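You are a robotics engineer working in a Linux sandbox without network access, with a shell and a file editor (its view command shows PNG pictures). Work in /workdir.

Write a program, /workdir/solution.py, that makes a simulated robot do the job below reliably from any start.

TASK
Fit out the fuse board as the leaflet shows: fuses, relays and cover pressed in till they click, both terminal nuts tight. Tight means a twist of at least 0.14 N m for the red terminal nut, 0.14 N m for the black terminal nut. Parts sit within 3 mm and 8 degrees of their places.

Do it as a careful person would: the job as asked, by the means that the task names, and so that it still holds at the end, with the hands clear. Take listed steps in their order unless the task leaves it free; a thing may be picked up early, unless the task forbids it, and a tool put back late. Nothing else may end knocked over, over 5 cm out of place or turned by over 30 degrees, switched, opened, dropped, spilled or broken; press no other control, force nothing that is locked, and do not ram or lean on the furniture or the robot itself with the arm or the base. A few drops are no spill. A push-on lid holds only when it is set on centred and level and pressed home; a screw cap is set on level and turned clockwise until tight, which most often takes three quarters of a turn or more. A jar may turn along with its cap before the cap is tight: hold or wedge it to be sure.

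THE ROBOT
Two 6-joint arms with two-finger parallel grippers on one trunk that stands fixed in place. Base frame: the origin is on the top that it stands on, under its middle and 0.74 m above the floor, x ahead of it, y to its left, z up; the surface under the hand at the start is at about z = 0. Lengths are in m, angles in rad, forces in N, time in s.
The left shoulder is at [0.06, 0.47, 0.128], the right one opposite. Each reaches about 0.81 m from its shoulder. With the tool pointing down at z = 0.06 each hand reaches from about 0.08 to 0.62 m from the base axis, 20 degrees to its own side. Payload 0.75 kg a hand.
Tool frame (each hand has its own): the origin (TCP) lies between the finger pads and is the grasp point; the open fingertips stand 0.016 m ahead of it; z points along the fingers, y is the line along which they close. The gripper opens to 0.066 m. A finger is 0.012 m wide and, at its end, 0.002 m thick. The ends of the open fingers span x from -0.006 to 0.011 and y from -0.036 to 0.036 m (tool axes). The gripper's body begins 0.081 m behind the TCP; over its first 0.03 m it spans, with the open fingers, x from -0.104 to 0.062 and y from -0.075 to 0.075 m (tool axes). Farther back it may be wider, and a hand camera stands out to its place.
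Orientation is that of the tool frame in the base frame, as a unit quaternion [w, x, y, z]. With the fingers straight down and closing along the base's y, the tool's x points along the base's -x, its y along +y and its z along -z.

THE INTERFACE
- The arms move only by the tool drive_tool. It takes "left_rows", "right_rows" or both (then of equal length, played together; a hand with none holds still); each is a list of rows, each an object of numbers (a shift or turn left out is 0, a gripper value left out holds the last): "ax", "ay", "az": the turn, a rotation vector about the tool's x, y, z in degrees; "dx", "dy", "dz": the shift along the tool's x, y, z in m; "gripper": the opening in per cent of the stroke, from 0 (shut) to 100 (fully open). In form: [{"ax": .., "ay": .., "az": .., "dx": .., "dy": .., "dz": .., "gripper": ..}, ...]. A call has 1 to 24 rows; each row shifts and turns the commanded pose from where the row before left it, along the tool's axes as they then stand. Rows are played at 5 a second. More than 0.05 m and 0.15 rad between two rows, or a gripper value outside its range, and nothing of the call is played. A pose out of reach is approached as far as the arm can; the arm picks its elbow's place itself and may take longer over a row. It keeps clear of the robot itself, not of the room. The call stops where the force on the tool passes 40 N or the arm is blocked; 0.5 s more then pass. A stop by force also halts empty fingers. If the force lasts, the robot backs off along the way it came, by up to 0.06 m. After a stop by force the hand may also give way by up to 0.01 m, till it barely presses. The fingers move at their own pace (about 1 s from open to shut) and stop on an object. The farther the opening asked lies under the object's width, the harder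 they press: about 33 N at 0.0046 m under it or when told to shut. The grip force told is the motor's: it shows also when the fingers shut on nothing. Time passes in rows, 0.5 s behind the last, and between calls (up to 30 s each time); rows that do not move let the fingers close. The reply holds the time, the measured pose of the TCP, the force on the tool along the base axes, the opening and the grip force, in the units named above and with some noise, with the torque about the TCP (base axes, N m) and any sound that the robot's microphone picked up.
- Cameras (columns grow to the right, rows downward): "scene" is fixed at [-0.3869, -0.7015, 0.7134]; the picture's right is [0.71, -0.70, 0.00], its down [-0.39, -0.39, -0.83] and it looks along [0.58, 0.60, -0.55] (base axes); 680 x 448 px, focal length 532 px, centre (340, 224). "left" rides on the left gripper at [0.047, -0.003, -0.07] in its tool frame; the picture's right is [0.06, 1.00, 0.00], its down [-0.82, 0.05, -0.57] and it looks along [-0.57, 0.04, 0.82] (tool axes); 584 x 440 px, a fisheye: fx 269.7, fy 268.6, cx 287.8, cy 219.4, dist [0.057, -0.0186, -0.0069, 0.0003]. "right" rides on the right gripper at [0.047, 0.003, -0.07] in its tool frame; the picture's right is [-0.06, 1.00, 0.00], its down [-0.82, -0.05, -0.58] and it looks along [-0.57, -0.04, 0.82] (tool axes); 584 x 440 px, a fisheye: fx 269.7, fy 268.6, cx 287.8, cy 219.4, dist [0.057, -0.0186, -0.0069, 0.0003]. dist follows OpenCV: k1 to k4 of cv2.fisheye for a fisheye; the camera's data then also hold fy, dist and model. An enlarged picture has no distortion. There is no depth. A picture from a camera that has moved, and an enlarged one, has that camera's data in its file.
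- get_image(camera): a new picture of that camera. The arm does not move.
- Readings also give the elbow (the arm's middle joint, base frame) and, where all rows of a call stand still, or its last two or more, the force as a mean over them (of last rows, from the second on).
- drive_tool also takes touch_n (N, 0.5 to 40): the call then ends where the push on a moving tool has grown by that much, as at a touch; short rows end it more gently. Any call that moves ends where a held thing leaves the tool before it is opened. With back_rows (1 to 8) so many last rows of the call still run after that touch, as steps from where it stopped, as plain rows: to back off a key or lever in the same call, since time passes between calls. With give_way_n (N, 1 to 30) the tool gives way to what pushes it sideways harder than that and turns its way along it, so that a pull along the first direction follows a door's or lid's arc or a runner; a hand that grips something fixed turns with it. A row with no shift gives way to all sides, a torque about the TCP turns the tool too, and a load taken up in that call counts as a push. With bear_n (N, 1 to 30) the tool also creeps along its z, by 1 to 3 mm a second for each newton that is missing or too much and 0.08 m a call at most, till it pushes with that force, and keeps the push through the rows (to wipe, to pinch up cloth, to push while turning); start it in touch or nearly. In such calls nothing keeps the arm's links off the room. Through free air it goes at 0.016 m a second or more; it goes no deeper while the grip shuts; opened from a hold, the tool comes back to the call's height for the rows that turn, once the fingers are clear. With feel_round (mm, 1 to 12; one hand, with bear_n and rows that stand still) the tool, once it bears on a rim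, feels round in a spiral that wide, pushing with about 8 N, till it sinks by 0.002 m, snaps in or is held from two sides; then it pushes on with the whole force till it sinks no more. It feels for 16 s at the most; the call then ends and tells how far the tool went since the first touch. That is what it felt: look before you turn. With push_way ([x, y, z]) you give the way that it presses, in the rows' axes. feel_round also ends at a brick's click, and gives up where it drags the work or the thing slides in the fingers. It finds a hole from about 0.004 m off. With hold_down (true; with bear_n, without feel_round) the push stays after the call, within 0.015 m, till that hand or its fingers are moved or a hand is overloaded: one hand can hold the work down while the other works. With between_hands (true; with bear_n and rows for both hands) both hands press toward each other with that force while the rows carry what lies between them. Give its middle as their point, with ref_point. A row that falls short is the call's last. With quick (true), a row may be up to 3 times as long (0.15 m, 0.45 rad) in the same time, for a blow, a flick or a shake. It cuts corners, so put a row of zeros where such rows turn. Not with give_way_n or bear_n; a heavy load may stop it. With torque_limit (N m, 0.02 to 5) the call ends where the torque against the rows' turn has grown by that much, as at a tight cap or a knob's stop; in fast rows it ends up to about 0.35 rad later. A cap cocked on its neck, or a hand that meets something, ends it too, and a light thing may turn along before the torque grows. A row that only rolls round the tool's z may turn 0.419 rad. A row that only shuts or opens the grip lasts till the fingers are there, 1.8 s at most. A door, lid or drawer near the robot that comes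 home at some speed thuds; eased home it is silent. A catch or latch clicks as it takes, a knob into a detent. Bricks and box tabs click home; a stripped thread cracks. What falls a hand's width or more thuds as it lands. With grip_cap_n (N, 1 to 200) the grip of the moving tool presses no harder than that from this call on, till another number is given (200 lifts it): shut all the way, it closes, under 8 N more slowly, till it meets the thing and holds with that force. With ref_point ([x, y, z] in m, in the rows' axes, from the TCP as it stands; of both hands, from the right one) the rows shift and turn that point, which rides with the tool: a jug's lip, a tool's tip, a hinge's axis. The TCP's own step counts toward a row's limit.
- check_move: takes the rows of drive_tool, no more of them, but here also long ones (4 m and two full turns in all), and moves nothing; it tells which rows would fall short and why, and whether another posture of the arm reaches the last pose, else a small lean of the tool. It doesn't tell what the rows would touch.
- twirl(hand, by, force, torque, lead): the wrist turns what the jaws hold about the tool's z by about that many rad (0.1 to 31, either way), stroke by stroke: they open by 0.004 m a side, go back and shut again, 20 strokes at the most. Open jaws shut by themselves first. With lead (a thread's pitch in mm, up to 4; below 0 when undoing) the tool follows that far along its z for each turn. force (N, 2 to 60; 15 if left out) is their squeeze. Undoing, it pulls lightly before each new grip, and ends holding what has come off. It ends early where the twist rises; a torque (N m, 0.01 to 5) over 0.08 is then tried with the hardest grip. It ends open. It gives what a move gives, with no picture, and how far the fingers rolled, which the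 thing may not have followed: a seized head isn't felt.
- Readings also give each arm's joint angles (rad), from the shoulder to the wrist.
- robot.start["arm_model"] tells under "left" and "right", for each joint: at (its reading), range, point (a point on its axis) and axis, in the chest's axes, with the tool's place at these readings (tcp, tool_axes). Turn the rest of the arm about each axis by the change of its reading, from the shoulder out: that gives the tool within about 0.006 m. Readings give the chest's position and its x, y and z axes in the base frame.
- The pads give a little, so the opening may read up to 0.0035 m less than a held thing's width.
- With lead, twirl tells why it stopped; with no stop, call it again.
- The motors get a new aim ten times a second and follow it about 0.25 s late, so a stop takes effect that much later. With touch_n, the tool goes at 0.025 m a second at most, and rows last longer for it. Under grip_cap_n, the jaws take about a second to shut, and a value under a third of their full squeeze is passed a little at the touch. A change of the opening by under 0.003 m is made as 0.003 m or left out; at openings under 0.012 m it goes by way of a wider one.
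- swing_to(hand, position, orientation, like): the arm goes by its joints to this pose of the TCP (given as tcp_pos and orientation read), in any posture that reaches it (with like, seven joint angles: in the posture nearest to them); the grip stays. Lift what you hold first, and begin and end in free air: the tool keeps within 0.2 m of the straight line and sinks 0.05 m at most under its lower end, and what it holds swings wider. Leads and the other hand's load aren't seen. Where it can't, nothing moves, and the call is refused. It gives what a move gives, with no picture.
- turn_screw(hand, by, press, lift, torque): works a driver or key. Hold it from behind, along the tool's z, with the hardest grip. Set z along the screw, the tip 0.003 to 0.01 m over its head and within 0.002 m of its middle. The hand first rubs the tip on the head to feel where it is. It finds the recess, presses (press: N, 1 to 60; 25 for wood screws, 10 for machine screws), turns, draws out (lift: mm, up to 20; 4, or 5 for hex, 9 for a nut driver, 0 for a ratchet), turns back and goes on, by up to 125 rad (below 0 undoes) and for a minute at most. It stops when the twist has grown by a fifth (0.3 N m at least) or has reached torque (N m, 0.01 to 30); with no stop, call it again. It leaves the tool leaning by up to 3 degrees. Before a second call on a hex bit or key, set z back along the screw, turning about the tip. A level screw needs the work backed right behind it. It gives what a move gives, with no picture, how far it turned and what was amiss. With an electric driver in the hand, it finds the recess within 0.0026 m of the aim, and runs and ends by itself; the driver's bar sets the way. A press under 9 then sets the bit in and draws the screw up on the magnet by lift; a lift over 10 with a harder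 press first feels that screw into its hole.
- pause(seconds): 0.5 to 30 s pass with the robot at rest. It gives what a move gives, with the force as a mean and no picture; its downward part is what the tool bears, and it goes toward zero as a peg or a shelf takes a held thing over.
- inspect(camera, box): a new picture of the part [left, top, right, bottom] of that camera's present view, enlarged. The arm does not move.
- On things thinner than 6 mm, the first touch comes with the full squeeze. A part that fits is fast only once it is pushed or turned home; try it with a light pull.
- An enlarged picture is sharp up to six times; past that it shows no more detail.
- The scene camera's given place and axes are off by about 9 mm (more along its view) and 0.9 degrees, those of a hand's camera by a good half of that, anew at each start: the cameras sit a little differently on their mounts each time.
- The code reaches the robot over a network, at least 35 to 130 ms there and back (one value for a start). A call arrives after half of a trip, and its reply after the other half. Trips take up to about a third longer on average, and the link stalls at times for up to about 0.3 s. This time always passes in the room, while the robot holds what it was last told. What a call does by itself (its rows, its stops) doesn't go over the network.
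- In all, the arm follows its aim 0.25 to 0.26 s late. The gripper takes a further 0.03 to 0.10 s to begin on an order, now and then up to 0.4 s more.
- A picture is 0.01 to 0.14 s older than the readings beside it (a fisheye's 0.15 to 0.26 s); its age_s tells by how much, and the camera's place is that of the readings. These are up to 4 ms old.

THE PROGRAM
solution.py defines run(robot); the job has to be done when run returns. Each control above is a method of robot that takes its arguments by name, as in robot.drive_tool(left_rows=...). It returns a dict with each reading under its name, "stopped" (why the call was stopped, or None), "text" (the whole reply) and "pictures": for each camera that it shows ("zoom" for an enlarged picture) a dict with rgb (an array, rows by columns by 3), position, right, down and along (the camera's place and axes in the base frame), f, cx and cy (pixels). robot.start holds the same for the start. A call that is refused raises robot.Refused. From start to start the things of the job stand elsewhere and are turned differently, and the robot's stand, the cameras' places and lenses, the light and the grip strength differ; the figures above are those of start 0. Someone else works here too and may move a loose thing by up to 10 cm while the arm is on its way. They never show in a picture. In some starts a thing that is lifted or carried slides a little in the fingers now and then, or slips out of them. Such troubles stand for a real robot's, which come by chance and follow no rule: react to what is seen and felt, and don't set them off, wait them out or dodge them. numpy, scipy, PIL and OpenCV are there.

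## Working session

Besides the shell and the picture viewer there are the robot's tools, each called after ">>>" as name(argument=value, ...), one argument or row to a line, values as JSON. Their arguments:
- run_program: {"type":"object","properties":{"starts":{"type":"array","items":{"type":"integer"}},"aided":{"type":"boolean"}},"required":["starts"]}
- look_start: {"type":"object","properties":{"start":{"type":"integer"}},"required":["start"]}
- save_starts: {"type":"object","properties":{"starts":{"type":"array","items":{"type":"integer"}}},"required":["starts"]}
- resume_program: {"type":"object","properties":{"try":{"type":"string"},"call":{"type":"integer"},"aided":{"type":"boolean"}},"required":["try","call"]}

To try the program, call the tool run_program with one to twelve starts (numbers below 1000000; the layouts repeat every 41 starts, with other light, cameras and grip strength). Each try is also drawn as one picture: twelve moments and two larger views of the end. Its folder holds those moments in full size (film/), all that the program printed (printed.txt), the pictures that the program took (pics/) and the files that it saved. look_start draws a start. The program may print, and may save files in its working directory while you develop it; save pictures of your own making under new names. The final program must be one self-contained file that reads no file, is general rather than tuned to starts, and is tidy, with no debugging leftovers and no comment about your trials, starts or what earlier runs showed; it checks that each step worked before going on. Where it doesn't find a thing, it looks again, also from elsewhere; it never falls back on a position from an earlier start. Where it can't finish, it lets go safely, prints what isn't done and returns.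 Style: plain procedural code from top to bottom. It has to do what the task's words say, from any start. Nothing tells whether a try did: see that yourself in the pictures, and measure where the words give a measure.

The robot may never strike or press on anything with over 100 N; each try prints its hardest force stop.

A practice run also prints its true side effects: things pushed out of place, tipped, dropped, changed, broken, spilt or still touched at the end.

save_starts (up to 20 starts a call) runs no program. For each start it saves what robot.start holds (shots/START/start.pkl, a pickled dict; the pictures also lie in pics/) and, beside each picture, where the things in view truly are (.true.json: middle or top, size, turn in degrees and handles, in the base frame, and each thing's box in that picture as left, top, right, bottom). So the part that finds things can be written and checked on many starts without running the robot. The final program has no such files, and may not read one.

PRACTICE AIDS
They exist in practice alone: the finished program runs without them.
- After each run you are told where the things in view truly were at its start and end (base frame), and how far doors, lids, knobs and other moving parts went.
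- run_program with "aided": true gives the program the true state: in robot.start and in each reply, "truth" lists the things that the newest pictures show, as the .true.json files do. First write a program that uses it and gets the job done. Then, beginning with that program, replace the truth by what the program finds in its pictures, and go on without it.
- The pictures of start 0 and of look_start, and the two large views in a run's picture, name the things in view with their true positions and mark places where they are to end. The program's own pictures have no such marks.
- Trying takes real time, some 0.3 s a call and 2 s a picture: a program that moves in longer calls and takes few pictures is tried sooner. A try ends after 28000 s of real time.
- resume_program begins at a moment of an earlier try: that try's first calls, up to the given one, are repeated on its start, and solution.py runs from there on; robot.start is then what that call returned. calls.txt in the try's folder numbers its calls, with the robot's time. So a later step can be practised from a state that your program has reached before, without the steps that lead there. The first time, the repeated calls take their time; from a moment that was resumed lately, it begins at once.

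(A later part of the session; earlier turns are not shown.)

```bash
cd /workdir/src; cat p1_arms.py p2_edges.py
```

```text
"""Fits out the fuse board: fuses, relays, terminal nuts and cover, in the leaflet's order.

The arms' readings are calibrated against the board, which is fixed. Each part is found with the
hand cameras, gripped so that it can be turned upright, measured in the fingers and put in.
Poses are 4 x 4 matrices in the base frame; lengths are in metres unless a name says otherwise.
"""
from types import SimpleNamespace as Record

import cv2
import numpy as np
from scipy.spatial.transform import Rotation

MM = 0.001
DEG = np.pi / 180
X, Y, Z = 0, 1, 2


class Setback(Exception):
    """A step did not work; it can be tried again after a new look."""


# ---------------------------------------------------------------- poses

def spin(axis, angle):
    angle = np.asarray(angle, float)
    pose = np.tile(np.eye(4), angle.shape + (1, 1))
    i, j = (axis + 1) % 3, (axis + 2) % 3
    pose[..., i, i] = pose[..., j, j] = np.cos(angle)
    pose[..., j, i], pose[..., i, j] = np.sin(angle), -np.sin(angle)
    return pose


def shift(x=0.0, y=0.0, z=0.0):
    pose = np.tile(np.eye(4), np.broadcast(x, y, z).shape + (1, 1))
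    pose[..., 0, 3], pose[..., 1, 3], pose[..., 2, 3] = x, y, z
    return pose


def on_table(x, y, yaw):
    return shift(x, y) @ spin(Z, yaw)


def from_twist(twist):
    """The pose of a rotation vector followed by a translation."""
    twist = np.asarray(twist, float)
    pose = shift(twist[..., 3], twist[..., 4], twist[..., 5])
    pose[..., :3, :3] = Rotation.from_rotvec(twist[..., :3]).as_matrix()
    return pose


def to_twist(pose):
    return np.concatenate([Rotation.from_matrix(pose[..., :3, :3]).as_rotvec(), pose[..., :3, 3]], -1)


def inverse(pose):
    return np.linalg.inv(pose)


def carry(pose, points):
    return points @ np.swapaxes(pose[..., :3, :3], -1, -2) + pose[..., None, :3, 3]


def length(vectors):
    return np.linalg.norm(vectors, axis=-1)


def unit(vectors):
    return vectors / np.maximum(length(vectors), 1e-12)[..., None]


def apart(first, second):
    """Distance and angle between two poses."""
    twist = to_twist(inverse(first) @ second)
    return length(twist[..., 3:]), length(twist[..., :3])


def grid(*axes):
    return [values.ravel() for values in np.meshgrid(*axes, indexing="ij")]


# ---------------------------------------------------------------- kinematics

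UPPER_ARM, ELBOW_SET, FOREARM, HAND = 0.30594, 0.1974, 0.3, 0.2
JOINT_LOW = np.array([-2.6, -1.6, 0.14, -2.9, 0.3, -2.95])
JOINT_HIGH = np.array([2.6, 1.12, 2.9, 2.9, 2.12, 2.95])
STIFFNESS = np.array([70.0, 290.0, 230.0, 65.0, 105.0, 30.0])
FRICTION = np.array([2.2, 6.5, 6.3, 2.0, 1.8, 1.0]) * 1e-3
ELBOW_SLACK = np.array([0, 0, 0.015, 0, 0, 0])
STROKE = 0.066

# An arm's errors: joint offsets, sag under gravity, the camera's mount and the arm's foot.
OFFSETS, SAG, MOUNT, FOOT = slice(0, 6), slice(6, 10), slice(10, 16), slice(16, 22)
ERROR_SPREAD = np.r_[[0.035] * 6, 0.002, 0.003, 0.01, 0.01, [0.008] * 3, 0.004, 0.004, 0.006,
                     [0.003] * 3, 0.003, 0.003, 0.001]
NO_ERRORS = np.zeros(22)


def droop(joints, errors):
    """How far each joint truly is from its reading."""
    _, shoulder, elbow, roll, pitch, _ = np.moveaxis(joints, -1, 0)
    slope = shoulder + elbow
    hand = np.cos(pitch) * np.sin(slope) + np.sin(pitch) * np.cos(roll) * np.cos(slope)
    on_elbow = 3.2 * np.sin(slope) + 0.5 * hand
    loads = [6.0 * np.sin(shoulder + ELBOW_SET) + on_elbow - 4.0, on_elbow - 3.0,
             -0.5 * np.sin(slope) * np.sin(pitch) * np.sin(roll),
             0.5 * (np.cos(slope) * np.sin(pitch) + np.sin(slope) * np.cos(pitch) * np.cos(roll))]
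    result = np.zeros_like(joints) + errors[OFFSETS]
    result[..., 1:5] += np.stack(loads, -1) * errors[SAG]
    return result


def link_poses(arm, joints, errors=None):
    """Upper arm, forearm and tool at these joint readings."""
    errors = arm.errors if errors is None else errors
    angles = np.moveaxis(joints + droop(joints, errors), -1, 0)
    upper = arm.shoulder @ from_twist(errors[FOOT]) @ spin(Z, angles[0]) @ spin(Y, angles[1] + ELBOW_SET)
    fore = upper @ shift(z=UPPER_ARM) @ spin(Y, angles[2] - ELBOW_SET)
    tool = fore @ shift(z=FOREARM) @ spin(Z, angles[3]) @ spin(Y, angles[4]) @ spin(Z, angles[5]) @ shift(z=HAND)
    return upper, fore, tool


def tool_pose(arm, joints=None, errors=None):
    return link_poses(arm, arm.joints if joints is None else joints, errors)[2]


def solve_joints(arm, tool, errors=None):
    """The joint readings that bring the tool to a pose; NaN where it is out of reach."""
    errors = arm.errors if errors is None else errors
    wrist = inverse(arm.shoulder @ from_twist(errors[FOOT])) @ tool @ shift(z=-HAND)
    x, y, z = np.moveaxis(wrist[..., :3, 3], -1, 0)
    span, lean, waist = length(wrist[..., :3, 3]), np.arctan2(np.hypot(x, y), z), np.arctan2(y, x)
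    with np.errstate(invalid="ignore"):
        upper = lean - np.arccos((UPPER_ARM ** 2 + span ** 2 - FOREARM ** 2) / (2 * UPPER_ARM * span))
        fore = lean + np.arccos((FOREARM ** 2 + span ** 2 - UPPER_ARM ** 2) / (2 * FOREARM * span))
    rest = spin(Y, -fore) @ spin(Z, -waist) @ wrist
    angles = np.stack([waist, upper - ELBOW_SET, fore - upper + ELBOW_SET,
                       np.arctan2(rest[..., 1, 2], rest[..., 0, 2]), np.arccos(np.clip(rest[..., 2, 2], -1, 1)),
                       np.arctan2(rest[..., 2, 1], -rest[..., 2, 0])], -1)
    return angles - droop(angles - errors[OFFSETS], errors)


def joint_room(joints):
    """The distance from the nearest joint limit; negative where there is no solution."""
    return np.nan_to_num(np.minimum(joints - JOINT_LOW, JOINT_HIGH - joints).min(-1), nan=-1.0)


def push_lead(arm, joints, force):
    """How far the soft joints must be led for the tool to push with this force."""
    moved = tool_pose(arm, joints + 1e-5 * np.eye(6))[:, :3, 3] - tool_pose(arm, joints)[:3, 3]
    return moved @ force / 1e-5 / STIFFNESS


# ---------------------------------------------------------------- motion

def camera_frame(picture):
    pose = shift(*picture["position"])
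    axes = np.array([picture["right"], picture["down"], picture["along"]]).T
    pose[:3, :3] = Rotation.from_matrix(axes).as_matrix()
    return pose


def take_readings(arm, reply):
    w, x, y, z = reply[arm.name + "_orientation"]
    tool = shift(*reply[arm.name + "_tcp_pos"])
    tool[:3, :3] = Rotation.from_quat([x, y, z, w]).as_matrix()
    arm.joints = solve_joints(arm, tool, NO_ERRORS)
    arm.width = reply[arm.name + "_grip_width"]
    arm.twist = reply[arm.name + "_wrist_torque"][2]
    arm.bearing = reply[arm.name + "_wrist_force"][2]
    arm.stopped = reply["stopped"] or ("out of reach" if "out of reach" in reply["text"] else None)
    arm.sounds.append(str(reply.get("heard", "")))


def make_arm(robot, name, side, sounds):
    arm = Record(robot=robot, name=name, side=side, shoulder=shift(0.06, 0.47 * side, 0.128),
                 rest=np.array([-0.12 * side, -0.75, 1.75, 0, 1.5, 0]), errors=NO_ERRORS.copy(),
                 held=None, in_hand=None, plan=None, sounds=sounds)
    take_readings(arm, robot.start)
    arm.aim = arm.joints
    arm.mount = inverse(tool_pose(arm)) @ camera_frame(robot.start["pictures"][name])
    return arm


def steps_along(arm, path):
    poses = tool_pose(arm, path, NO_ERRORS)
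    return to_twist(inverse(poses[:-1]) @ poses[1:])


def as_rows(steps):
    return [dict(zip(("ax", "ay", "az", "dx", "dy", "dz"), map(float, np.r_[step[:3] / DEG, step[3:]]))) for step in steps]


def rows_through(arm, aims, pace):
    """Rows that take the commanded pose from the arm's aim through these joint values."""
    rows = []
    for start, end in zip([arm.aim, *aims], aims):
        count = 1
        while True:
            steps = steps_along(arm, np.linspace(start, end, count + 1))
            excess = max(length(steps[:, 3:]).max() / (0.047 * pace), length(steps[:, :3]).max() / 0.145,
                         np.abs(end - start).max() / count / 0.16)
            if excess <= 1:
                break
            count = max(count + 1, int(count * excess))
        rows += as_rows(steps)
    return rows


def allowed(arm, route):
    """Whether the robot lets the arm run through these joint values: it keeps a bent arm well off its own foot."""
    if max(joints[2] for joints in route) < 2.1:
        return True
    legs = [np.linspace(start, end, 24 // len(route) + 1)[1:] for start, end in zip([arm.aim, *route], route)]
    rows = as_rows(steps_along(arm, np.vstack([arm.aim, *legs])))
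    try:
        return "fall short" not in arm.robot.check_move(**{arm.name + "_rows": rows})["text"]
    except arm.robot.Refused:
        return False


def drive(arm, aims, opening=None, pace=1.0, **options):
    """Command a list of joint values. Tells whether the arm got through without a stop."""
    rows = rows_through(arm, aims, pace)
    if opening is not None:
        rows[0]["gripper"] = float(np.clip(100 * opening / STROKE, 0, 100))
    for first in range(0, len(rows), 24):
        take_readings(arm, arm.robot.drive_tool(**{arm.name + "_rows": rows[first:first + 24]}, **options))
        if arm.stopped:
            arm.aim = arm.joints
            return False
    arm.aim = aims[-1]
    return True


def led_aims(arm, path):
    """The commands that take the joints along a path against their friction."""
    pull, aims = np.zeros(6), []
    for joints, step in zip(path, np.diff([arm.joints, *path], axis=0)):
        pull = np.clip(pull + step / 0.0015, -1, 1)
        load = 6.0 * np.sin(joints[1] + ELBOW_SET) + 3.2 * np.sin(joints[1] + joints[2])
        aims.append(joints + pull * (FRICTION + 0.001 * abs(load) * np.eye(6)[1]))
    return aims


def follow(arm, path, opening=None, pace=1.0, in_air=True):
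    """Run along joint readings and come to rest at the last, with the friction's lead taken off.

    The commanded pose drifts, so in free air the readings tell where it has got to.
    """
    aims = led_aims(arm, path)
    last_step = aims[-1] - (aims[-2] if len(aims) > 1 else arm.aim)
    if np.abs(last_step).max() > 0.06:
        aims.insert(-1, aims[-1] - last_step * 0.03 / np.abs(last_step).max())
    if not drive(arm, aims + [aims[-1], path[-1]], opening, pace):
        raise Setback(f"the {arm.name} arm was stopped: {arm.stopped}")
    if in_air:
        arm.aim = arm.joints + np.clip(0.2 * (path[-1] - arm.joints), -FRICTION / 2, FRICTION / 2)


def straight(arm, goal, step=0.012):
    """Joint readings along the straight way of the tool to a pose."""
    start = tool_pose(arm)
    twist = to_twist(inverse(start) @ goal)
    count = int(max(length(twist[3:]) / step, length(twist[:3]) / 0.1)) + 1
    path = solve_joints(arm, start @ from_twist(np.arange(1, count + 1)[:, None] / count * twist))
    if joint_room(path).min() < -0.07:
        raise Setback(f"the {arm.name} arm cannot reach there")
    return path


def glide(arm, goal, opening=None, tolerance=None):
    """Move the tool straight and, if asked, correct its place to within a tolerance unless it bears on something."""
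    for _ in range(4):
        follow(arm, straight(arm, goal), opening)
        tool = tool_pose(arm)
        if tolerance is None or length((goal - tool)[:3, 3] * [1, 1, 0.6]) < tolerance:
            return
        if arm.bearing > 8:
            drive(arm, [arm.aim + push_lead(arm, arm.joints, np.array([0, 0, arm.bearing]))])
            arm.aim = arm.joints
            return
        if apart(tool, goal)[1] < 0.6 * DEG:
            goal = shift(*(goal - tool)[:3, 3]) @ tool


def creep(arm, goal):
    """Move the tool slowly and straight where it may be in touch with something."""
    follow(arm, straight(arm, goal, step=0.003), in_air=False)


def set_fingers(arm, opening, squeeze=200):
    reply = arm.robot.drive_tool(**{arm.name + "_rows": [{"gripper": float(100 * opening / STROKE)}]},
                                 grip_cap_n=squeeze)
    take_readings(arm, reply)


# ---------------------------------------------------------------- cameras

def project(lens, points):
    """Pixels of points given in the fisheye camera's frame."""
    radius = np.maximum(np.hypot(points[..., 0], points[..., 1]), 1e-9)
    angle = np.minimum(np.arctan2(radius, points[..., 2]), 1.45)
    scale = angle * np.polyval(lens.bend, angle ** 2) / radius
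    return lens.centre + lens.focal * points[..., :2] * scale[..., None]


def sight_rays(lens, pixels):
    flat = (pixels - lens.centre) / lens.focal
    angle = radius = np.maximum(length(flat), 1e-9)
    for _ in range(8):
        angle = np.minimum(radius / np.polyval(lens.bend, angle ** 2), 1.45)
    return np.concatenate([flat * (np.sin(angle) / radius)[..., None], np.cos(angle)[..., None]], -1)


def camera_pose(arm, joints, errors=None):
    errors = arm.errors if errors is None else errors
    return tool_pose(arm, joints, errors) @ arm.mount @ from_twist(errors[MOUNT])


def pixels_of(view, points):
    return project(view.lens, carry(inverse(view.pose), points))


def point_at_height(view, pixels, height):
    rays = sight_rays(view.lens, np.asarray(pixels, float)) @ view.pose[:3, :3].T
    return view.pose[:3, 3] + rays * ((height - view.pose[2, 3]) / np.minimum(rays[..., 2:], -1e-3))


def sample(image, pixels):
    pixels = np.asarray(pixels, np.float32)
    values = cv2.remap(image, pixels.reshape(len(pixels), -1, 2), None, cv2.INTER_LINEAR)
    return values.reshape(pixels.shape[:-1] + image.shape[2:])


def blur(image, sigma):
    return cv2.GaussianBlur(image, (0, 0), sigma)


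def grown(mask, pixels):
    return cv2.dilate(mask.astype(np.uint8), cv2.getStructuringElement(cv2.MORPH_ELLIPSE, (2 * pixels + 1,) * 2)) > 0


def paint_hull(mask, pixels, value, grow=0):
    hull = cv2.convexHull(np.round(pixels).astype(np.int32))
    cv2.fillConvexPoly(mask, hull, value)
    if grow:
        cv2.polylines(mask, [hull], True, value, 2 * grow)


def finger_points(width, depths, across):
    """For each finger, points on its inner and outer side at these depths behind its tip, in the tool frame."""
    depth, share, outer = grid(depths, across, [0, 1])
    x = (1 - share) * (-0.6 * MM - 0.38 * depth) + share * (9.7 * MM + 0.2 * depth)
    y = width / 2 + np.where(outer, 1.5 * MM + 0.44 * depth, 0.1 * np.maximum(depth - 0.012, 0))
    return [np.stack([x, sign * y, 16.3 * MM - depth], -1) for sign in (-1, 1)]


def make_view(arm, picture):
    lens = Record(focal=np.array([picture["f"], picture["fy"]]), centre=np.array([picture["cx"], picture["cy"]]),
                  bend=np.r_[picture["dist"][::-1], 1.0])
    rgb = picture["rgb"].astype(np.float32)
    joints = solve_joints(arm, camera_frame(picture) @ inverse(arm.mount), NO_ERRORS)
    view = Record(arm=arm, joints=joints, width=arm.width, lens=lens, rgb=rgb,
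                  grey=blur(np.log(rgb.mean(2) + 12), 0.7))
    place_view(view)
    return view


def place_view(view):
    """Work out, with the present calibration, where a view was taken and what the fingers hide."""
    view.pose = camera_pose(view.arm, view.joints)
    view.free = np.zeros(view.grey.shape, np.float32)
    cv2.circle(view.free, tuple(int(c) for c in view.lens.centre), 298, 1, -1)
    tool = tool_pose(view.arm, view.joints)
    for points, side in zip(finger_points(view.width, np.arange(0, 0.08, 0.005), [0, 0.5, 1]), (-1, 1)):
        knuckle = np.stack(grid([0.0, 0.028], side * (view.width / 2 + np.array([0.015, 0.06])), [-0.03, -0.06]), -1)
        for hull in (points, np.vstack([points[-48:], knuckle])):
            paint_hull(view.free, pixels_of(view, carry(tool, hull)), 0, 2)


def look(arm):
    reply = arm.robot.get_image(camera=arm.name)
    arm.sounds.append(str(reply.get("heard", "")))
    return make_view(arm, reply["pictures"][arm.name])


# ---------------------------------------------------------------- edge models
# A model lists points on edges, with the two faces that meet there and the way the picture
# changes across the edge (1 rising, -1 falling, 0 not used) as an outline and as a crease.

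def edge_samples(start, end, first, second, signs, step):
    count = max(1, int(length(end - start) / step))
    return [[*(start + (end - start) * (k + 0.5) / count), *unit(end - start), *first, *second, *signs]
            for k in range(count)]


def prism_edges(corners_mm, bottom_mm, top_mm, top=(1, 0), bottom=(1, 0), sides=(1, 0), step_mm=4):
    corners = np.c_[corners_mm, np.zeros(len(corners_mm))] * MM
    following = np.roll(corners, -1, 0)
    normals = np.cross(unit(following - corners), [0, 0, 1])
    up, samples = np.array([0, 0, 1.0]), []
    low, high = up * bottom_mm * MM, up * top_mm * MM
    for start, end, normal, before in zip(corners, following, normals, np.roll(normals, 1, 0)):
        samples += edge_samples(start + high, end + high, up, normal, top, step_mm * MM)
        samples += edge_samples(start + low, end + low, normal, -up, bottom, step_mm * MM)
        samples += edge_samples(start + low, start + high, before, normal, sides, step_mm * MM)
    samples = np.array(samples)
    return samples[samples[:, 12:].any(1)]


def box(x, y, half_x, half_y, bottom, top):
    """Lowest and highest corner of a box given in millimetres."""
    return np.array([[x - half_x, y - half_y, bottom], [x + half_x, y + half_y, top]]) * MM


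def box_corners(solid):
    return np.stack(grid(*solid.T), -1)


def box_edges(solid, **signs):
    (x0, y0, z0), (x1, y1, z1) = solid / MM
    return prism_edges([(x0, y0), (x1, y0), (x1, y1), (x0, y1)], z0, z1, **signs)


def circle(x, y, radius, count=24):
    angles = np.arange(count) * 2 * np.pi / count
    return np.c_[x + radius * np.cos(angles), y + radius * np.sin(angles)]


def make_model(edges, solids=(), rounding=0.0, grazing=0.0):
    """grazing: a face seen at less than this slope mirrors its surroundings, so that its outline is not used."""
    return Record(edges=np.vstack(edges), solids=np.reshape(solids, (-1, 2, 3)), rounding=rounding, grazing=grazing)


def finger_model(width):
    """The outlines of both fingers as their hand's camera sees them."""
    lines = [([-0.3, -0.2, 16.3], [-17.2, 4.7, -28.7], [-0.5, -1, 0], 2.5), ([0.7, 0, 16.3], [8.4, 0, 16.3], [0, -1, 0], 1.2),
             ([9.42, 0, 16.3], [15.85, 14.35, -15.7], [1, 1, 0], 2.0)]
    samples = []
    for mirror in ([1, -1, 1], [1, 1, 1]):
        for start, end, outward, step in lines:
            start, end = (np.array([start, end]) * MM + [0, width / 2, 0]) * mirror
            out = unit(np.cross(end - start, [0.047, 0, -0.069] - start))
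            out *= np.sign(out @ np.multiply(outward, mirror))
            toward = np.cross(out, unit(end - start))
            toward *= np.sign(toward @ ([0.047, 0, -0.069] - start))
            samples += edge_samples(start, end, unit(out + toward), unit(out - toward), (1, 0), step * MM)
    return make_model([samples])


def hidden_by(solids, points, eye):
    toward = unit(eye - points) + 1e-9
    crossings = (solids[None] - (points + toward * 1.2 * MM)[:, None, None]) / toward[:, None, None]
    return (crossings.max(2).min(2) > np.maximum(crossings.min(2).max(2), 0)).any(1)


def visible_edges(model, pose, view, free):
    """The edge points in sight: pixels, directions across them, their signs, and how they move with the pose."""
    seen = inverse(view.pose) @ pose
    eye = inverse(seen)[:3, 3]
    points, along, first, second, signs = np.split(model.edges, [3, 6, 9, 12], 1)
    facing = [(unit(eye - points) * face).sum(1) for face in (first, second)]
    outline = (facing[0] > 0) != (facing[1] > 0)
    sign = np.where(outline, signs[:, 0] * (np.maximum(*facing) > model.grazing), signs[:, 1] * (np.minimum(*facing) > 0.25))
    pixels = project(view.lens, carry(seen, points))
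    keep = (sign != 0) & (sample(free, pixels) > 0.99) & (pixels > 4).all(1) & (pixels < np.array(free.shape[::-1]) - 5).all(1)
    keep[keep] = ~hidden_by(model.solids, points[keep], eye)
    away = np.where(outline[:, None], second + first, second - first)[keep]
    points, pixels = points[keep], pixels[keep]
    motion = np.stack([project(view.lens, carry(seen, points + 1e-6 * e)) - pixels for e in np.eye(3)], -1) / 1e-6
    across = unit(np.einsum("nij,nj->ni", motion, along[keep]))[:, ::-1] * [1, -1]
    across *= np.sign(np.einsum("ni,nij,nj->n", across, motion, away))[:, None]
    slope = np.einsum("ni,nij->nj", across, motion)
    pixels = pixels + across * (model.rounding * outline[keep] * length(slope))[:, None]
    return Record(pixels=pixels, across=across, sign=sign[keep], outline=outline[keep],
                  slopes=np.c_[np.cross(points, slope), slope])


def edge_offsets(image, edges, reach, faintest):
    """How far the picture's edge lies from each edge point, in pixels; NaN where there is none."""
    if len(edges.pixels) == 0:
        return np.zeros(0)
    steps = np.arange(-reach - 1, reach + 1.1, 0.5)
    line = edges.pixels[:, None] + steps[:, None] * edges.across[:, None]
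    along = edges.across[:, None, ::-1] * [1, -1]
    profile = sum(sample(image, line + k * along) for k in (-1.2, 0, 1.2)) / 3
    rise = profile[:, 2:] - profile[:, :-2]
    rise = length(rise) if rise.ndim == 3 else rise * edges.sign[:, None]
    peak = (rise[:, 1:-1] >= rise[:, :-2]) & (rise[:, 1:-1] > rise[:, 2:]) & (rise[:, 1:-1] > faintest)
    merit = peak * np.sqrt(np.abs(rise[:, 1:-1])) * np.exp(-(steps[2:-2] / reach) ** 2)
    rows, best = np.arange(len(rise)), merit.argmax(1)
    left, middle, right = (rise[rows, best + k] for k in range(3))
    offsets = steps[best + 2] + 0.25 * (left - right) / np.minimum(left - 2 * middle + right, -1e-9)
    return np.where(peak.any(1), offsets, np.nan)


def fit_edges(model, pose, shots, reaches, spread, faintest=0.03, axes=None):
    """Fit a model to (view, image, free mask) shots. spread: how far the pose may go, as a twist in some pose's axes."""
    turn = np.eye(6) if axes is None else np.kron(np.eye(2), (inverse(axes) @ pose)[:3, :3])
    start, prior = pose, turn.T / np.square(spread) @ turn
    for reach in reaches:
        found = [visible_edges(model, pose, view, free) for view, _, free in shots]
        offsets = np.concatenate([edge_offsets(shot[1], edges, reach, faintest) for shot, edges in zip(shots, found)])
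        slopes = np.vstack([edges.slopes for edges in found])[np.isfinite(offsets)]
        total, offsets = len(offsets), offsets[np.isfinite(offsets)]
        gone, step = to_twist(inverse(start) @ pose), np.zeros(6)
        for _ in range(4):
            weights = 1 / (1 + ((offsets - slopes @ step) / max(0.5, reach / 4)) ** 2) / (0.3 + reach / 4) ** 2
            knowledge = slopes.T * weights @ slopes
            step = np.linalg.solve(knowledge + prior, slopes.T * weights @ offsets - prior @ gone)
        pose = pose @ from_twist(step)
    matched = int((np.abs(offsets - slopes @ step) < 0.7).sum())
    return Record(pose=pose, knowledge=knowledge, matched=matched, share=matched / max(total, 1))


def search_edges(model, guesses, shot, reach, count=3):
    """Slide each guessed pose over the picture; return the few poses whose edges then lie best."""
    view, image, free = shot
    soft = blur(image, 2.0)
    gradients = [cv2.Sobel(soft, -1, *order) / 8 * free for order in ((1, 0), (0, 1))]
    moves = np.stack(grid(*[np.arange(-reach, reach + 1, 2.0)] * 2), -1)
    results = []
    for guess in guesses:
        edges = visible_edges(model, guess, view, np.ones_like(free))
        some = slice(None, None, len(edges.pixels) // 120 + 1)
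        spots, across = edges.pixels[some] + moves[:, None], (edges.across * edges.sign[:, None])[some]
        if len(across):
            rise = sample(gradients[0], spots) * across[:, 0] + sample(gradients[1], spots) * across[:, 1]
            scores = np.clip(rise, -0.06, 0.06).mean(1)
            before, after = sight_rays(view.lens, edges.pixels.mean(0) + np.array([[0, 0], moves[scores.argmax()]]))
            turn = from_twist(np.r_[np.cross(before, after), 0, 0, 0])
            results.append((scores.max(), view.pose @ turn @ inverse(view.pose) @ guess))
    return [pose for _, pose in sorted(results, key=lambda result: -result[0])[:count]]
```

```bash
cd /workdir/src; cat p3_things.py p4_space.py p5_survey.py
```

```text
# ---------------------------------------------------------------- the things of the job
# The board's frame has its origin on the table under the board's middle, x toward the studs
# and y toward the back row. Sizes are in millimetres.

SLOTS = [(-106 + 33 * column, row) for row in (24, -24) for column in range(4)]
SOCKETS = [(40, -26), (40, 26)]
STUDS = [(110, -36), (110, 36)]
BOARD_BASE = box(0, 0, 139.6, 71.5, 0, 17.9)
BOARD_TABS = [box(side * 150.7, 0, 11.1, 11.9, 0, 3.9) for side in (-1, 1)]
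HOUSINGS = ([box(x, y, 6.58, 17.9, 26, 38.45) for x, y in SLOTS]
            + [box(x, y, 17.55, 14.6, 26, 41.4) for x, y in SOCKETS])
BOARD = make_model(
    [box_edges(solid, bottom=(0, 0), sides=(0, 0), step_mm=5) for solid in [BOARD_BASE, *BOARD_TABS]]
    + [box_edges(solid, top=(1, -1), sides=(0, 0), step_mm=3.2) for solid in HOUSINGS]
    + [box_edges(solid, top=(-1, crease), bottom=(0, 0), sides=(0, 0), step_mm=step) for solid, crease, step in
       [(box(-28, 0, 100, 60, 20, 24), 0, 5), (box(131.7, -18.1, 5, 2.5, 17, 17.9), -1, 2.5)]]
    + [prism_edges(circle(*stud, radius), 20, top, top=(-1, crease), bottom=(0, 0), sides=(0, 0))
       for stud, radius, top, crease in [(STUDS[0], 8.05, 29.4, -1), (STUDS[1], 13.1, 26.9, 0)]],
    [BOARD_BASE, *HOUSINGS])
BOARD_OUTLINE = make_model([box_edges(BOARD_BASE, step_mm=5)] + [box_edges(solid, step_mm=12) for solid in HOUSINGS],
                           BOARD.solids)
BOARD_SOLIDS = ([box(0, 0, 140, 72, 0, 20), box(-28, 0, 100, 60, 0, 26), box(0, 0, 162, 12, 0, 4.5), *HOUSINGS]
                + [box(0, 0, 155, 4, 0, 7)] + [box(x, y, half, half, 0, top) for x, y in STUDS for half, top in ((13, 29.5), (3, 43))])
RACK_SOLIDS = [box(-280, -10, 75, 60, 0, 6)] + [box(x, y, 6.6, 17.9, 0, 19) for x, y in
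                                                zip(*grid(-332.5 + 35 * np.arange(4), [20.5, -40.5]))]

# The leaflet's frame has its origin under the sheet's middle and y pointing away from the reader.
LEAFLET_SHEET = shift(y=-0.0965) @ spin(X, 63.2 * DEG)
LEAFLET_FACE = box(0, 150, 215, 152, 0, 0)
LEAFLET_SOLID = box(0, 150, 215, 155, -150, 2)


def rectangle(half_x, half_y):
    return np.array([(-half_x, -half_y), (half_x, -half_y), (half_x, half_y), (-half_x, half_y)])


def make_kind(name, core, half_height, rounding, legs, **more):
    """A kind of part, in a frame at the middle of the body that is gripped, with z up as it sits on the board.

    core and half_height: the body without its rounded edges; legs: boxes for the rest of the part.
    rest: its pose on the table; ends: the turns that leave its body looking the same;
    entry: how far above its seat it meets the board; catch: where it sticks if it is off centre.
    """
    hull = np.vstack([np.c_[core, np.full(len(core), z)] for z in (-half_height, half_height)]) * MM
    half = hull.max(0) + rounding * MM
    solids = [np.array([-half, half]), *legs]
    skin = [np.stack(grid(*[np.linspace(low, high, int((high - low) / 0.02) + 2) for low, high in solid.T]), -1) for solid in solids]
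    lying = [shift(z=half[0]) @ spin(Y, 90 * DEG)] if name in ("relay", "terminal nut") else []
    return Record(name=name, rests=[more["rest"], *lying], half=half, hull=hull, solids=solids, skin=np.vstack(skin), **more,
                  model=make_model([prism_edges(core, -half_height, half_height, step_mm=1.5)], (), rounding * MM, 0.4 * (name == "fuse")),
                  legs=make_model([box_edges(leg, step_mm=1.5) for leg in legs], solids[:1]))


FUSE = make_kind("fuse", rectangle(3.2, 13.2), 9.2, 1.3, [box(0, y, 0.4, 4, -23.5, -10.5) for y in (-8, 8)],
                 rest=shift(z=4.5 * MM) @ spin(Y, 90 * DEG), ends=spin(Y, np.arange(2) * np.pi), entry=12.5 * MM, catch=12 * MM)
RELAY = make_kind("relay", rectangle(13.2, 10.2), 12.2, 0.8, [box(0, 0, 10.7, 9.3, -23, -13)],
                  rest=shift(z=23 * MM), ends=spin(Y, np.arange(4) * np.pi / 2), entry=15.5 * MM, catch=5 * MM)
NUT = make_kind("terminal nut", circle(0, 0, 11.1), 5.3, 0.7, [box(0, 0, 7, 7, -10, -6)],
                rest=shift(z=10 * MM), ends=spin(Y, np.arange(2) * np.pi), entry=13.1 * MM, catch=12.5 * MM)
COVER = make_kind("cover", rectangle(23.5, 5.5), 6.5, 1.5, [box(0, 0, 103.5, 63.5, -57, -8)],
                  rest=shift(z=57 * MM), ends=spin(Y, np.zeros(1)), entry=6 * MM, catch=6 * MM)
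NUT_HOLE = make_model([prism_edges(circle(0, 0, 3.2), 5, 6, top=(1, 1), bottom=(0, 0), sides=(0, 0))])
COVER.model = make_model([box_edges(COVER.solids[1], step_mm=3)])

# What the leaflet asks for, in its order: colour, kind and seat on the board.
FUSE_COLOURS = ["blue", "red", "orange", "green", "yellow", "green", "yellow", "orange"]
STEPS = ([(colour, FUSE, (*slot, 49.2)) for colour, slot in zip(FUSE_COLOURS, SLOTS)]
         + [(colour, RELAY, (*socket, 49)) for colour, socket in zip(("cream", "black"), SOCKETS)]
         + [(colour, NUT, (*stud, 39.4)) for colour, stud in zip(("black", "red"), STUDS)]
         + [("clear", COVER, (-28, 0, 77))])


# ---------------------------------------------------------------- room to move

def spheres(x, y, z, radius):
    return np.stack(grid(x, y, z, [radius]), -1) * MM


HAND_BODY = np.vstack([
    spheres([-13, 13], np.linspace(-65, 65, 9), [-93], 15), spheres([-84, -62, -40], [-8, 8], [-110], 24),
    spheres([-70], [0], [-140], 30), spheres([50], [-6, 6], [-84], 17), spheres([0], [0], [-135, -165, -200], 45)])
HAND_CORNERS = np.array([[-0.084, 0, -0.11], [-0.07, 0, -0.14], [0, 0.065, -0.093], [0, -0.065, -0.093]])
FOREARM_BODY = spheres([0], [0], np.linspace(0, 260, 7), 42)


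def finger_spheres(width):
    tips = finger_points(width, np.array([0, 3, 6, 10, 14, 19, 24, 30]) * MM, np.linspace(0, 1, 5))
    roots = finger_points(width, np.arange(38, 80, 9) * MM, np.linspace(0, 1, 5))
    return np.vstack([np.c_[points, np.full(len(points), radius)]
                      for group, radius in ((tips, 0), (roots, 5 * MM)) for points in group])


def obstacle(pose, solid, rounding=0.0):
    middle = pose @ shift(*solid.mean(0))
    half = (solid[1] - solid[0]) / 2
    return Record(inward=inverse(middle), half=half, rounding=rounding, middle=middle[:3, 3],
                  reach=np.abs(middle[:3, :3]) @ half + rounding + 0.04)


def obstacles_for(job, arm, ignore=None, planning=False):
    """All that an arm must keep clear of. Plans reckon with the other arm at rest."""
    other = job.arms[1] if arm is job.arms[0] else job.arms[0]
    upper, fore, tool = link_poses(other, other.rest if planning else other.joints)
    found = [obstacle(upper, box(0, 0, 0, 0, 0, 306), 0.06), obstacle(fore, box(0, 0, 0, 0, 0, 300), 0.06),
             obstacle(tool, box(-20, 0, 80, 70, -200, 0), 0.03),
             obstacle(np.eye(4), box(0, 0, 0, 0, 0, 900), 0.028), obstacle(np.eye(4), box(0, 0, 22, 22, 0, 60), 0.028),
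             obstacle(arm.shoulder, box(-40, 0, 120, 90, -128, -110), 0.015),
             obstacle(arm.shoulder, box(0, 0, 25, 25, -128, 0), 0.05)]
    found += [obstacle(pose, solid) for pose, solids in job.fixtures.values() for solid in solids]
    return found + [obstacle(part.pose, solid) for part in job.parts
                    if part.pose is not None and part is not ignore and part is not arm.held
                    for solid in part.kind.solids]


def gaps(centres, radii, obstacles, floor=0.0):
    """The least distance of each set of spheres from the table and the obstacles, up to 4 cm."""
    points, sizes = centres.reshape(-1, 3), np.broadcast_to(radii, centres.shape[:-1]).ravel()
    gap = np.minimum(points[:, 2] - sizes - floor, 0.04)
    low, high = points.min(0) - sizes.max(), points.max(0) + sizes.max()
    x, y, z = np.ascontiguousarray(points.T)
    for thing in obstacles:
        if (thing.middle + thing.reach < low).any() or (thing.middle - thing.reach > high).any():
            continue
        near = np.flatnonzero(z - sizes < thing.middle[2] + thing.reach[2])
        near = near[(np.abs(x[near] - thing.middle[0]) < thing.reach[0] + sizes[near])
                    & (np.abs(y[near] - thing.middle[1]) < thing.reach[1] + sizes[near])]
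        beyond = np.abs(carry(thing.inward, points[near])) - thing.half
        distance = length(np.maximum(beyond, 0)) + np.minimum(beyond.max(1), 0)
        gap[near] = np.minimum(gap[near], distance - thing.rounding - sizes[near])
    return gap.reshape(centres.shape[:-1]).min(-1)


def clearance(arm, joints, width, obstacles, load=None, fingers=True):
    """The room around the arm at each set of joint readings; load: points of a held part, in the tool frame."""
    result = np.full(len(joints), -1.0)
    usable = joint_room(joints) > -0.1
    if usable.any():
        _, fore, tool = link_poses(arm, joints[usable])
        hand = np.vstack([HAND_BODY] + [finger_spheres(width)] * fingers + ([] if load is None else [np.c_[load, 0 * load[:, 0]]]))
        centres = np.concatenate([carry(tool, hand[:, :3]), carry(fore, FOREARM_BODY[:, :3])], 1)
        corners = carry(inverse(fore) @ tool, HAND_CORNERS)
        off_forearm = 2 * (length(corners - np.clip(corners, [0, 0, 0], [0, 0, 0.26])).min(1) - 0.055)
        result[usable] = np.minimum(off_forearm, gaps(centres, np.r_[hand[:, 3], FOREARM_BODY[:, 3]], obstacles))
    return result


def load_of(arm):
    return None if arm.held is None else carry(arm.in_hand, arm.held.kind.skin)


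def effort(start, goal):
    return (np.abs(goal - start) * [2, 2, 2, 1, 1, 0.6]).sum(-1)


def route_is_free(arm, route, obstacles, margin):
    """Whether a route keeps a margin from everything, but for its ends, where the margin grows."""
    joints = np.vstack([np.linspace(start, end, int(effort(start, end) / 0.09) + 2) for start, end in zip(route, route[1:])])
    room = clearance(arm, joints, arm.width, obstacles, load_of(arm))
    needed = np.minimum(room[0] + margin * effort(joints[0], joints), room[-1] + margin * effort(joints[-1], joints))
    return (room >= np.minimum(needed - 0.002, margin)).all() and (room[1:-1] > -1).all()


def ways_out(arm, joints):
    """Postures above and behind a posture."""
    tool, ways = tool_pose(arm, joints), np.array([0.03, 0.07, 0.14])
    raised = solve_joints(arm, np.concatenate([shift(z=ways) @ tool, tool @ shift(z=-ways)]))
    lifted = joints - np.outer([0.02, 0.15, 0.35, 0.6], np.eye(6)[1])
    return [way for way in [*raised, *lifted, joints - 0.25 * np.eye(6)[4]] if joint_room(way) > -0.05]


def travel(job, arm, goal, opening=None):
    """Go to a set of joint readings, lifting the arm over whatever is in the way."""
    obstacles = obstacles_for(job, arm)
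    for margin in (0.025, 0.008, 0.002):
        exits, entries = ([way for way in ways_out(arm, end) if route_is_free(arm, [end, way], obstacles, margin)]
                          for end in (arm.joints, goal))
        routes = sorted(([first, last] for first in exits for last in entries),
                        key=lambda route: effort(np.array([arm.joints, *route]), np.array([*route, goal])).sum())
        for index in job.random.integers(len(routes), size=120) if routes else ():
            first, last = routes[index]
            middle = first + job.random.uniform(0.2, 0.8) * (last - first) + job.random.normal([0, -0.3, 0, 0, 0, 0], 0.35)
            routes.append([first, np.clip(middle, JOINT_LOW, JOINT_HIGH), last])
        for route in [[], *routes]:
            if route_is_free(arm, [arm.joints, *route, goal], obstacles, margin) and allowed(arm, [*route, goal]):
                return follow(arm, [*route, goal], opening)
    raise Setback(f"the {arm.name} arm finds no free way")


def use(job, arm):
    """Get the other arm out of this one's way."""
    other = job.arms[1] if arm is job.arms[0] else job.arms[0]
    if effort(other.joints, other.rest) > 0.4:
        travel(job, other, other.rest)


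def viewpoints(arm, target, distance, slants):
    """Joint readings from which the camera sees a point just above the fingertips, and the camera's places."""
    bearing, slant, roll = grid(np.arange(12) * 30 * DEG, np.array(slants) * DEG, np.arange(18) * 20 * DEG)
    camera = (shift(*target) @ spin(Z, bearing) @ spin(Y, slant) @ shift(z=distance)
              @ spin(X, np.pi) @ spin(Z, roll) @ spin(X, -17 * DEG))
    joints = solve_joints(arm, camera @ inverse(arm.mount @ from_twist(arm.errors[MOUNT])))
    reachable = joint_room(joints) > 0.05
    return joints[reachable], camera[reachable, :3, 3]


# ---------------------------------------------------------------- calibration on the board

def misfits(arm, sightings, values):
    """How badly a place of the board and a set of the arm's errors explain each sighting."""
    joints, errors = np.array([s.joints for s in sightings]), values[3:]
    tools = tool_pose(arm, joints, errors)
    objects = np.where(np.array([s.of_board for s in sightings])[:, None, None], on_table(*values[:3]), tools)
    seen = tools @ arm.mount @ from_twist(errors[MOUNT]) @ np.array([s.seen for s in sightings])
    return np.einsum("nij,nj->ni", np.array([s.weight for s in sightings]), to_twist(inverse(seen) @ objects))


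def calibrate(job):
    """Find the board's place and the arms' errors that best explain all sightings of the board and the fingers."""
    values = np.r_[job.board_place, job.arms[0].errors, job.arms[1].errors]
    prior = np.r_[1, 1, 1, ERROR_SPREAD ** -2, ERROR_SPREAD ** -2]
    for tolerated in (1000, 15, 5):
        normal, pull = np.diag(prior), -prior * np.r_[0, 0, 0, values[3:]]
        for arm, own in zip(job.arms, (np.r_[0:25], np.r_[0:3, 25:47])):
            sightings = [s for s in job.sightings if s.arm is arm]
            if sightings:
                now = misfits(arm, sightings, values[own])
                slopes = np.stack([misfits(arm, sightings, values[own] + 1e-6 * e) - now for e in np.eye(25)], -1) / 1e-6
                trust = 1 / (1 + (length(now) / tolerated) ** 2)
                normal[np.ix_(own, own)] += np.einsum("n,nki,nkj->ij", trust, slopes, slopes)
                pull[own] -= np.einsum("n,nki,nk->i", trust, slopes, now)
        values = values + np.linalg.solve(normal, pull)
    job.board_place, job.board = values[:3], on_table(*values[:3])
    job.arms[0].errors, job.arms[1].errors = values[3:].reshape(2, -1)


def add_sighting(job, view, fit, of_board):
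    floor = np.diag(np.r_[[0.08 * DEG] * 3, [0.3 * MM if of_board else 0.1 * MM] * 3] ** 2)
    doubt = 4 * inverse(fit.knowledge + np.eye(6)) + floor
    job.sightings.append(Record(arm=view.arm, joints=view.joints, of_board=of_board,
                                seen=inverse(view.pose) @ fit.pose, weight=np.linalg.cholesky(inverse(doubt)).T))


def sight_fingers(job, view):
    """Calibrate the camera's mount on the open fingers."""
    model, shot, tool = finger_model(view.width), (view, view.grey, np.ones_like(view.free)), tool_pose(view.arm, view.joints)
    depth, turn = grid(np.arange(-15, 16, 3) * MM, np.array([-1.5, 0, 1.5]) * DEG)
    fits = [fit_edges(model, guess, [shot], [6, 4, 3, 2, 1.5], np.r_[[0.02] * 3, [0.005] * 3], 0.1)
            for guess in search_edges(model, tool @ shift(z=depth) @ spin(Z, turn), shot, 44)]
    best = max(fits, key=lambda fit: fit.matched)
    if best.share > 0.6:
        add_sighting(job, view, best, False)
    return best


def fit_board(job, view, wide=False):
    """Where the board is as this view has it, or None."""
    free = view.free.copy()
    for part in job.parts:
        if part.pose is not None and part.kind is not COVER:
            pose = tool_pose(view.arm, view.joints) @ view.arm.in_hand if part is view.arm.held else part.pose
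            paint_hull(free, pixels_of(view, carry(pose, part.kind.skin)), 0, 2)
    shot = view, view.grey, free

    def best_fit(guesses):
        fits = [fit_edges(BOARD, guess, [shot], [5, 4, 3, 3, 2, 2, 1.5], np.r_[[0.05] * 3, [0.02] * 3]) for guess in guesses]
        return max(fits, key=lambda fit: fit.matched * fit.share)

    if len(visible_edges(BOARD, job.board, view, free).pixels) < (330 if wide else 140):
        return None
    if wide:
        height, yaw = grid(np.arange(-2, 3) * 0.008, np.arange(-4, 5) * 2 * DEG)
        best = best_fit(search_edges(BOARD_OUTLINE, job.board @ shift(z=height) @ spin(Z, yaw), shot, 44, 4))
        best = best_fit(best.pose @ shift(x=np.array([-0.033, 0, 0.033])))
    else:
        best = best_fit([job.board, *search_edges(BOARD, [job.board], shot, 8)])
    return best if best.share > 0.62 and best.matched > 100 else None


# ---------------------------------------------------------------- maps of the table

MAP_STEP = 0.003
MAP_X, MAP_Y = np.arange(-0.1, 0.72, MAP_STEP), np.arange(-0.62, 0.68, MAP_STEP)


def table_map(views, images, height):
    """The views' images laid on a level plane and merged; rows run along x and columns along y."""
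    points = np.stack(np.meshgrid(MAP_X, MAP_Y, [height], indexing="ij"), -1)[:, :, 0]
    total, weights = 0, 0
    for view, image in zip(views, images):
        pixels = pixels_of(view, points)
        weight = sample(view.free, pixels) * unit(view.pose[:3, 3] - points)[..., 2] ** 6
        total, weights = total + weight * sample(image, pixels), weights + weight
    return (total / (weights + 0.002)).astype(np.float32)


def best_rectangle(evidence, size, yaws, region):
    """The place and turn at which a rectangle stands out most from its surroundings in a table map."""
    x, y = np.meshgrid(MAP_X, MAP_Y, indexing="ij")
    allowed = (x > region[0]) & (x < region[1]) & (y > region[2]) & (y < region[3])
    reach = np.arange(-70, 71) * MAP_STEP
    best = -np.inf, None
    for yaw in yaws:
        along = np.abs(reach[:, None] * np.cos(yaw) + reach * np.sin(yaw)) - size[0] / 2
        across = np.abs(reach * np.cos(yaw) - reach[:, None] * np.sin(yaw)) - size[1] / 2
        beyond = np.maximum(along, across)
        inside, around = beyond < 0, (beyond > 0) & (beyond < 0.02)
        kernel = (inside / inside.sum() - 0.7 * around / around.sum()).astype(np.float32)
        scores = np.where(allowed, cv2.filter2D(evidence, -1, kernel), -np.inf)
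        if scores.max() > best[0]:
            best = scores.max(), np.array([x.flat[scores.argmax()], y.flat[scores.argmax()], yaw])
    return best


def find_leaflet(job, views):
    """Find the leaning plane on which the views agree about the print, and the sheet's place along it."""
    across, up = np.meshgrid(np.arange(-0.48, 0.48, 0.008), np.arange(0.025, 0.28, 0.008))
    points = np.stack([across, up, 0 * up], -1)
    prints = [np.clip(blur(view.grey, 2) - blur(view.grey, 7), -0.15, 0.15) * (blur(view.free, 7) > 0.97) for view in views]

    def agreement(x, yaw):
        spots = carry(on_table(x, 0, yaw) @ LEAFLET_SHEET, points)
        seen = np.array([sample(image, pixels_of(view, spots)) for view, image in zip(views, prints)])
        columns = ((seen.sum(0) ** 2 - (seen ** 2).sum(0)) / np.maximum((seen != 0).sum(0), 1)).sum(0)
        return np.convolve(columns, np.ones(52), "same")

    x, yaw = 0.6, -90 * DEG
    for step, count in ((0.014, 10), (0.004, 3)):
        steps = np.arange(-count, count + 1) * step
        x, yaw = max(zip(*grid(x + steps, yaw + 3.5 * steps[np.abs(steps) < 0.08])), key=lambda place: agreement(*place).max())
    sums = agreement(x, yaw)
    sheet = on_table(x, 0, yaw) @ shift(x=across[0, sums > 0.95 * sums.max()].mean()) @ LEAFLET_SHEET
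    job.fixtures["leaflet"], job.leaflet_found = (sheet, [LEAFLET_SOLID]), True


# ---------------------------------------------------------------- looking around

def darkness(view):
    return np.clip((np.percentile(view.grey, 80) - view.grey) / 0.8, 0, 1)


def sight_board(job, view):
    """Let a view improve the calibration, if the board or the open fingers show in it."""
    seen = [sighting.of_board for sighting in job.sightings if sighting.arm is view.arm]
    if seen.count(False) < 3 and view.width > 0.06:
        sight_fingers(job, view)
        calibrate(job)
        place_view(view)
    if "board" not in job.fixtures:
        evidence = table_map([view], [darkness(view)], 0.02)
        _, job.board_place = best_rectangle(evidence, (0.28, 0.144), np.arange(-126, -53, 3) * DEG, (0.15, 0.5, -0.3, 0.3))
        job.board = on_table(*job.board_place)
    fit = fit_board(job, view, wide=seen.count(True) < 3)
    if fit is not None:
        add_sighting(job, view, fit, True)
        calibrate(job)
        job.fixtures["board"] = job.board, BOARD_SOLIDS + RACK_SOLIDS
        place_view(view)
    return fit


def glance(job, arm, target, distance, slants, unlike=(), room=0.02):
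    """Look at a point from the handiest free place, and from another side than the given views. None if there is none."""
    joints, eyes = viewpoints(arm, target, distance, slants)
    costs = effort(arm.joints, joints) + 0.3 / (joint_room(joints) + 0.2)
    for view in unlike:
        costs += 60 * np.maximum(unit(eyes - target) @ unit(view.pose[:3, 3] - target) - 0.75, 0)
    obstacles, order = obstacles_for(job, arm, planning=True), np.argsort(costs)
    for first in range(0, len(order), 40):
        some = order[first:first + 40]
        sight_lines = target + np.linspace(0.03 / distance, 1, 14)[:, None] * (eyes[some] - target)[:, None]
        free = clearance(arm, joints[some], STROKE, obstacles, load_of(arm)) > room
        free &= (gaps(sight_lines, 0, obstacles) > 0.004) | (gaps(target[None, None], 0, obstacles, -1) < -0.012)
        for goal in joints[some[free]]:
            if allowed(arm, [arm.rest, goal + ELBOW_SLACK]):
                use(job, arm)
                travel(job, arm, goal, None if arm.held else STROKE)
                view = look(arm)
                sight_board(job, view)
                view.balanced, view.blobs, view.target = balanced(job, view), {}, target
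                return view
    return None


def survey(job):
    """Calibrate both arms on the board and find the leaflet. Returns the views taken."""
    job.fixtures = {"leaflet": (on_table(0.47, 0, -90 * DEG) @ LEAFLET_SHEET, [LEAFLET_SOLID * [2.5, 1, 1]]),
                    "unseen": (np.eye(4), [box(300, 0, 400, 700, -70, 70)])}
    views = []
    for arm in job.arms:
        own = []
        for _ in range(9):
            seen = sum(sighting.of_board and sighting.arm is arm for sighting in job.sightings)
            if seen >= 4:
                break
            target = job.board[:3, 3] + [0, 0, 0.03] if seen else np.r_[job.random.normal([0.3, -0.03], 0.02 * len(own)), 0]
            view = glance(job, arm, target, 0.23 if seen else 0.35, [10, 25, 40] if seen else [5, 15], own[-3:])
            own += [view] if view else []
        if seen < 2:
            raise Setback(f"the {arm.name} hand's camera does not find the board")
        views += own + [glance(job, arm, np.array([0.56, 0.08 * arm.side, 0.08]), 0.36, [35, 50])]
    views = [view for view in views if view]
    for view in views:
        place_view(view)
    find_leaflet(job, views)
    del job.fixtures["unseen"]
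    return views
```

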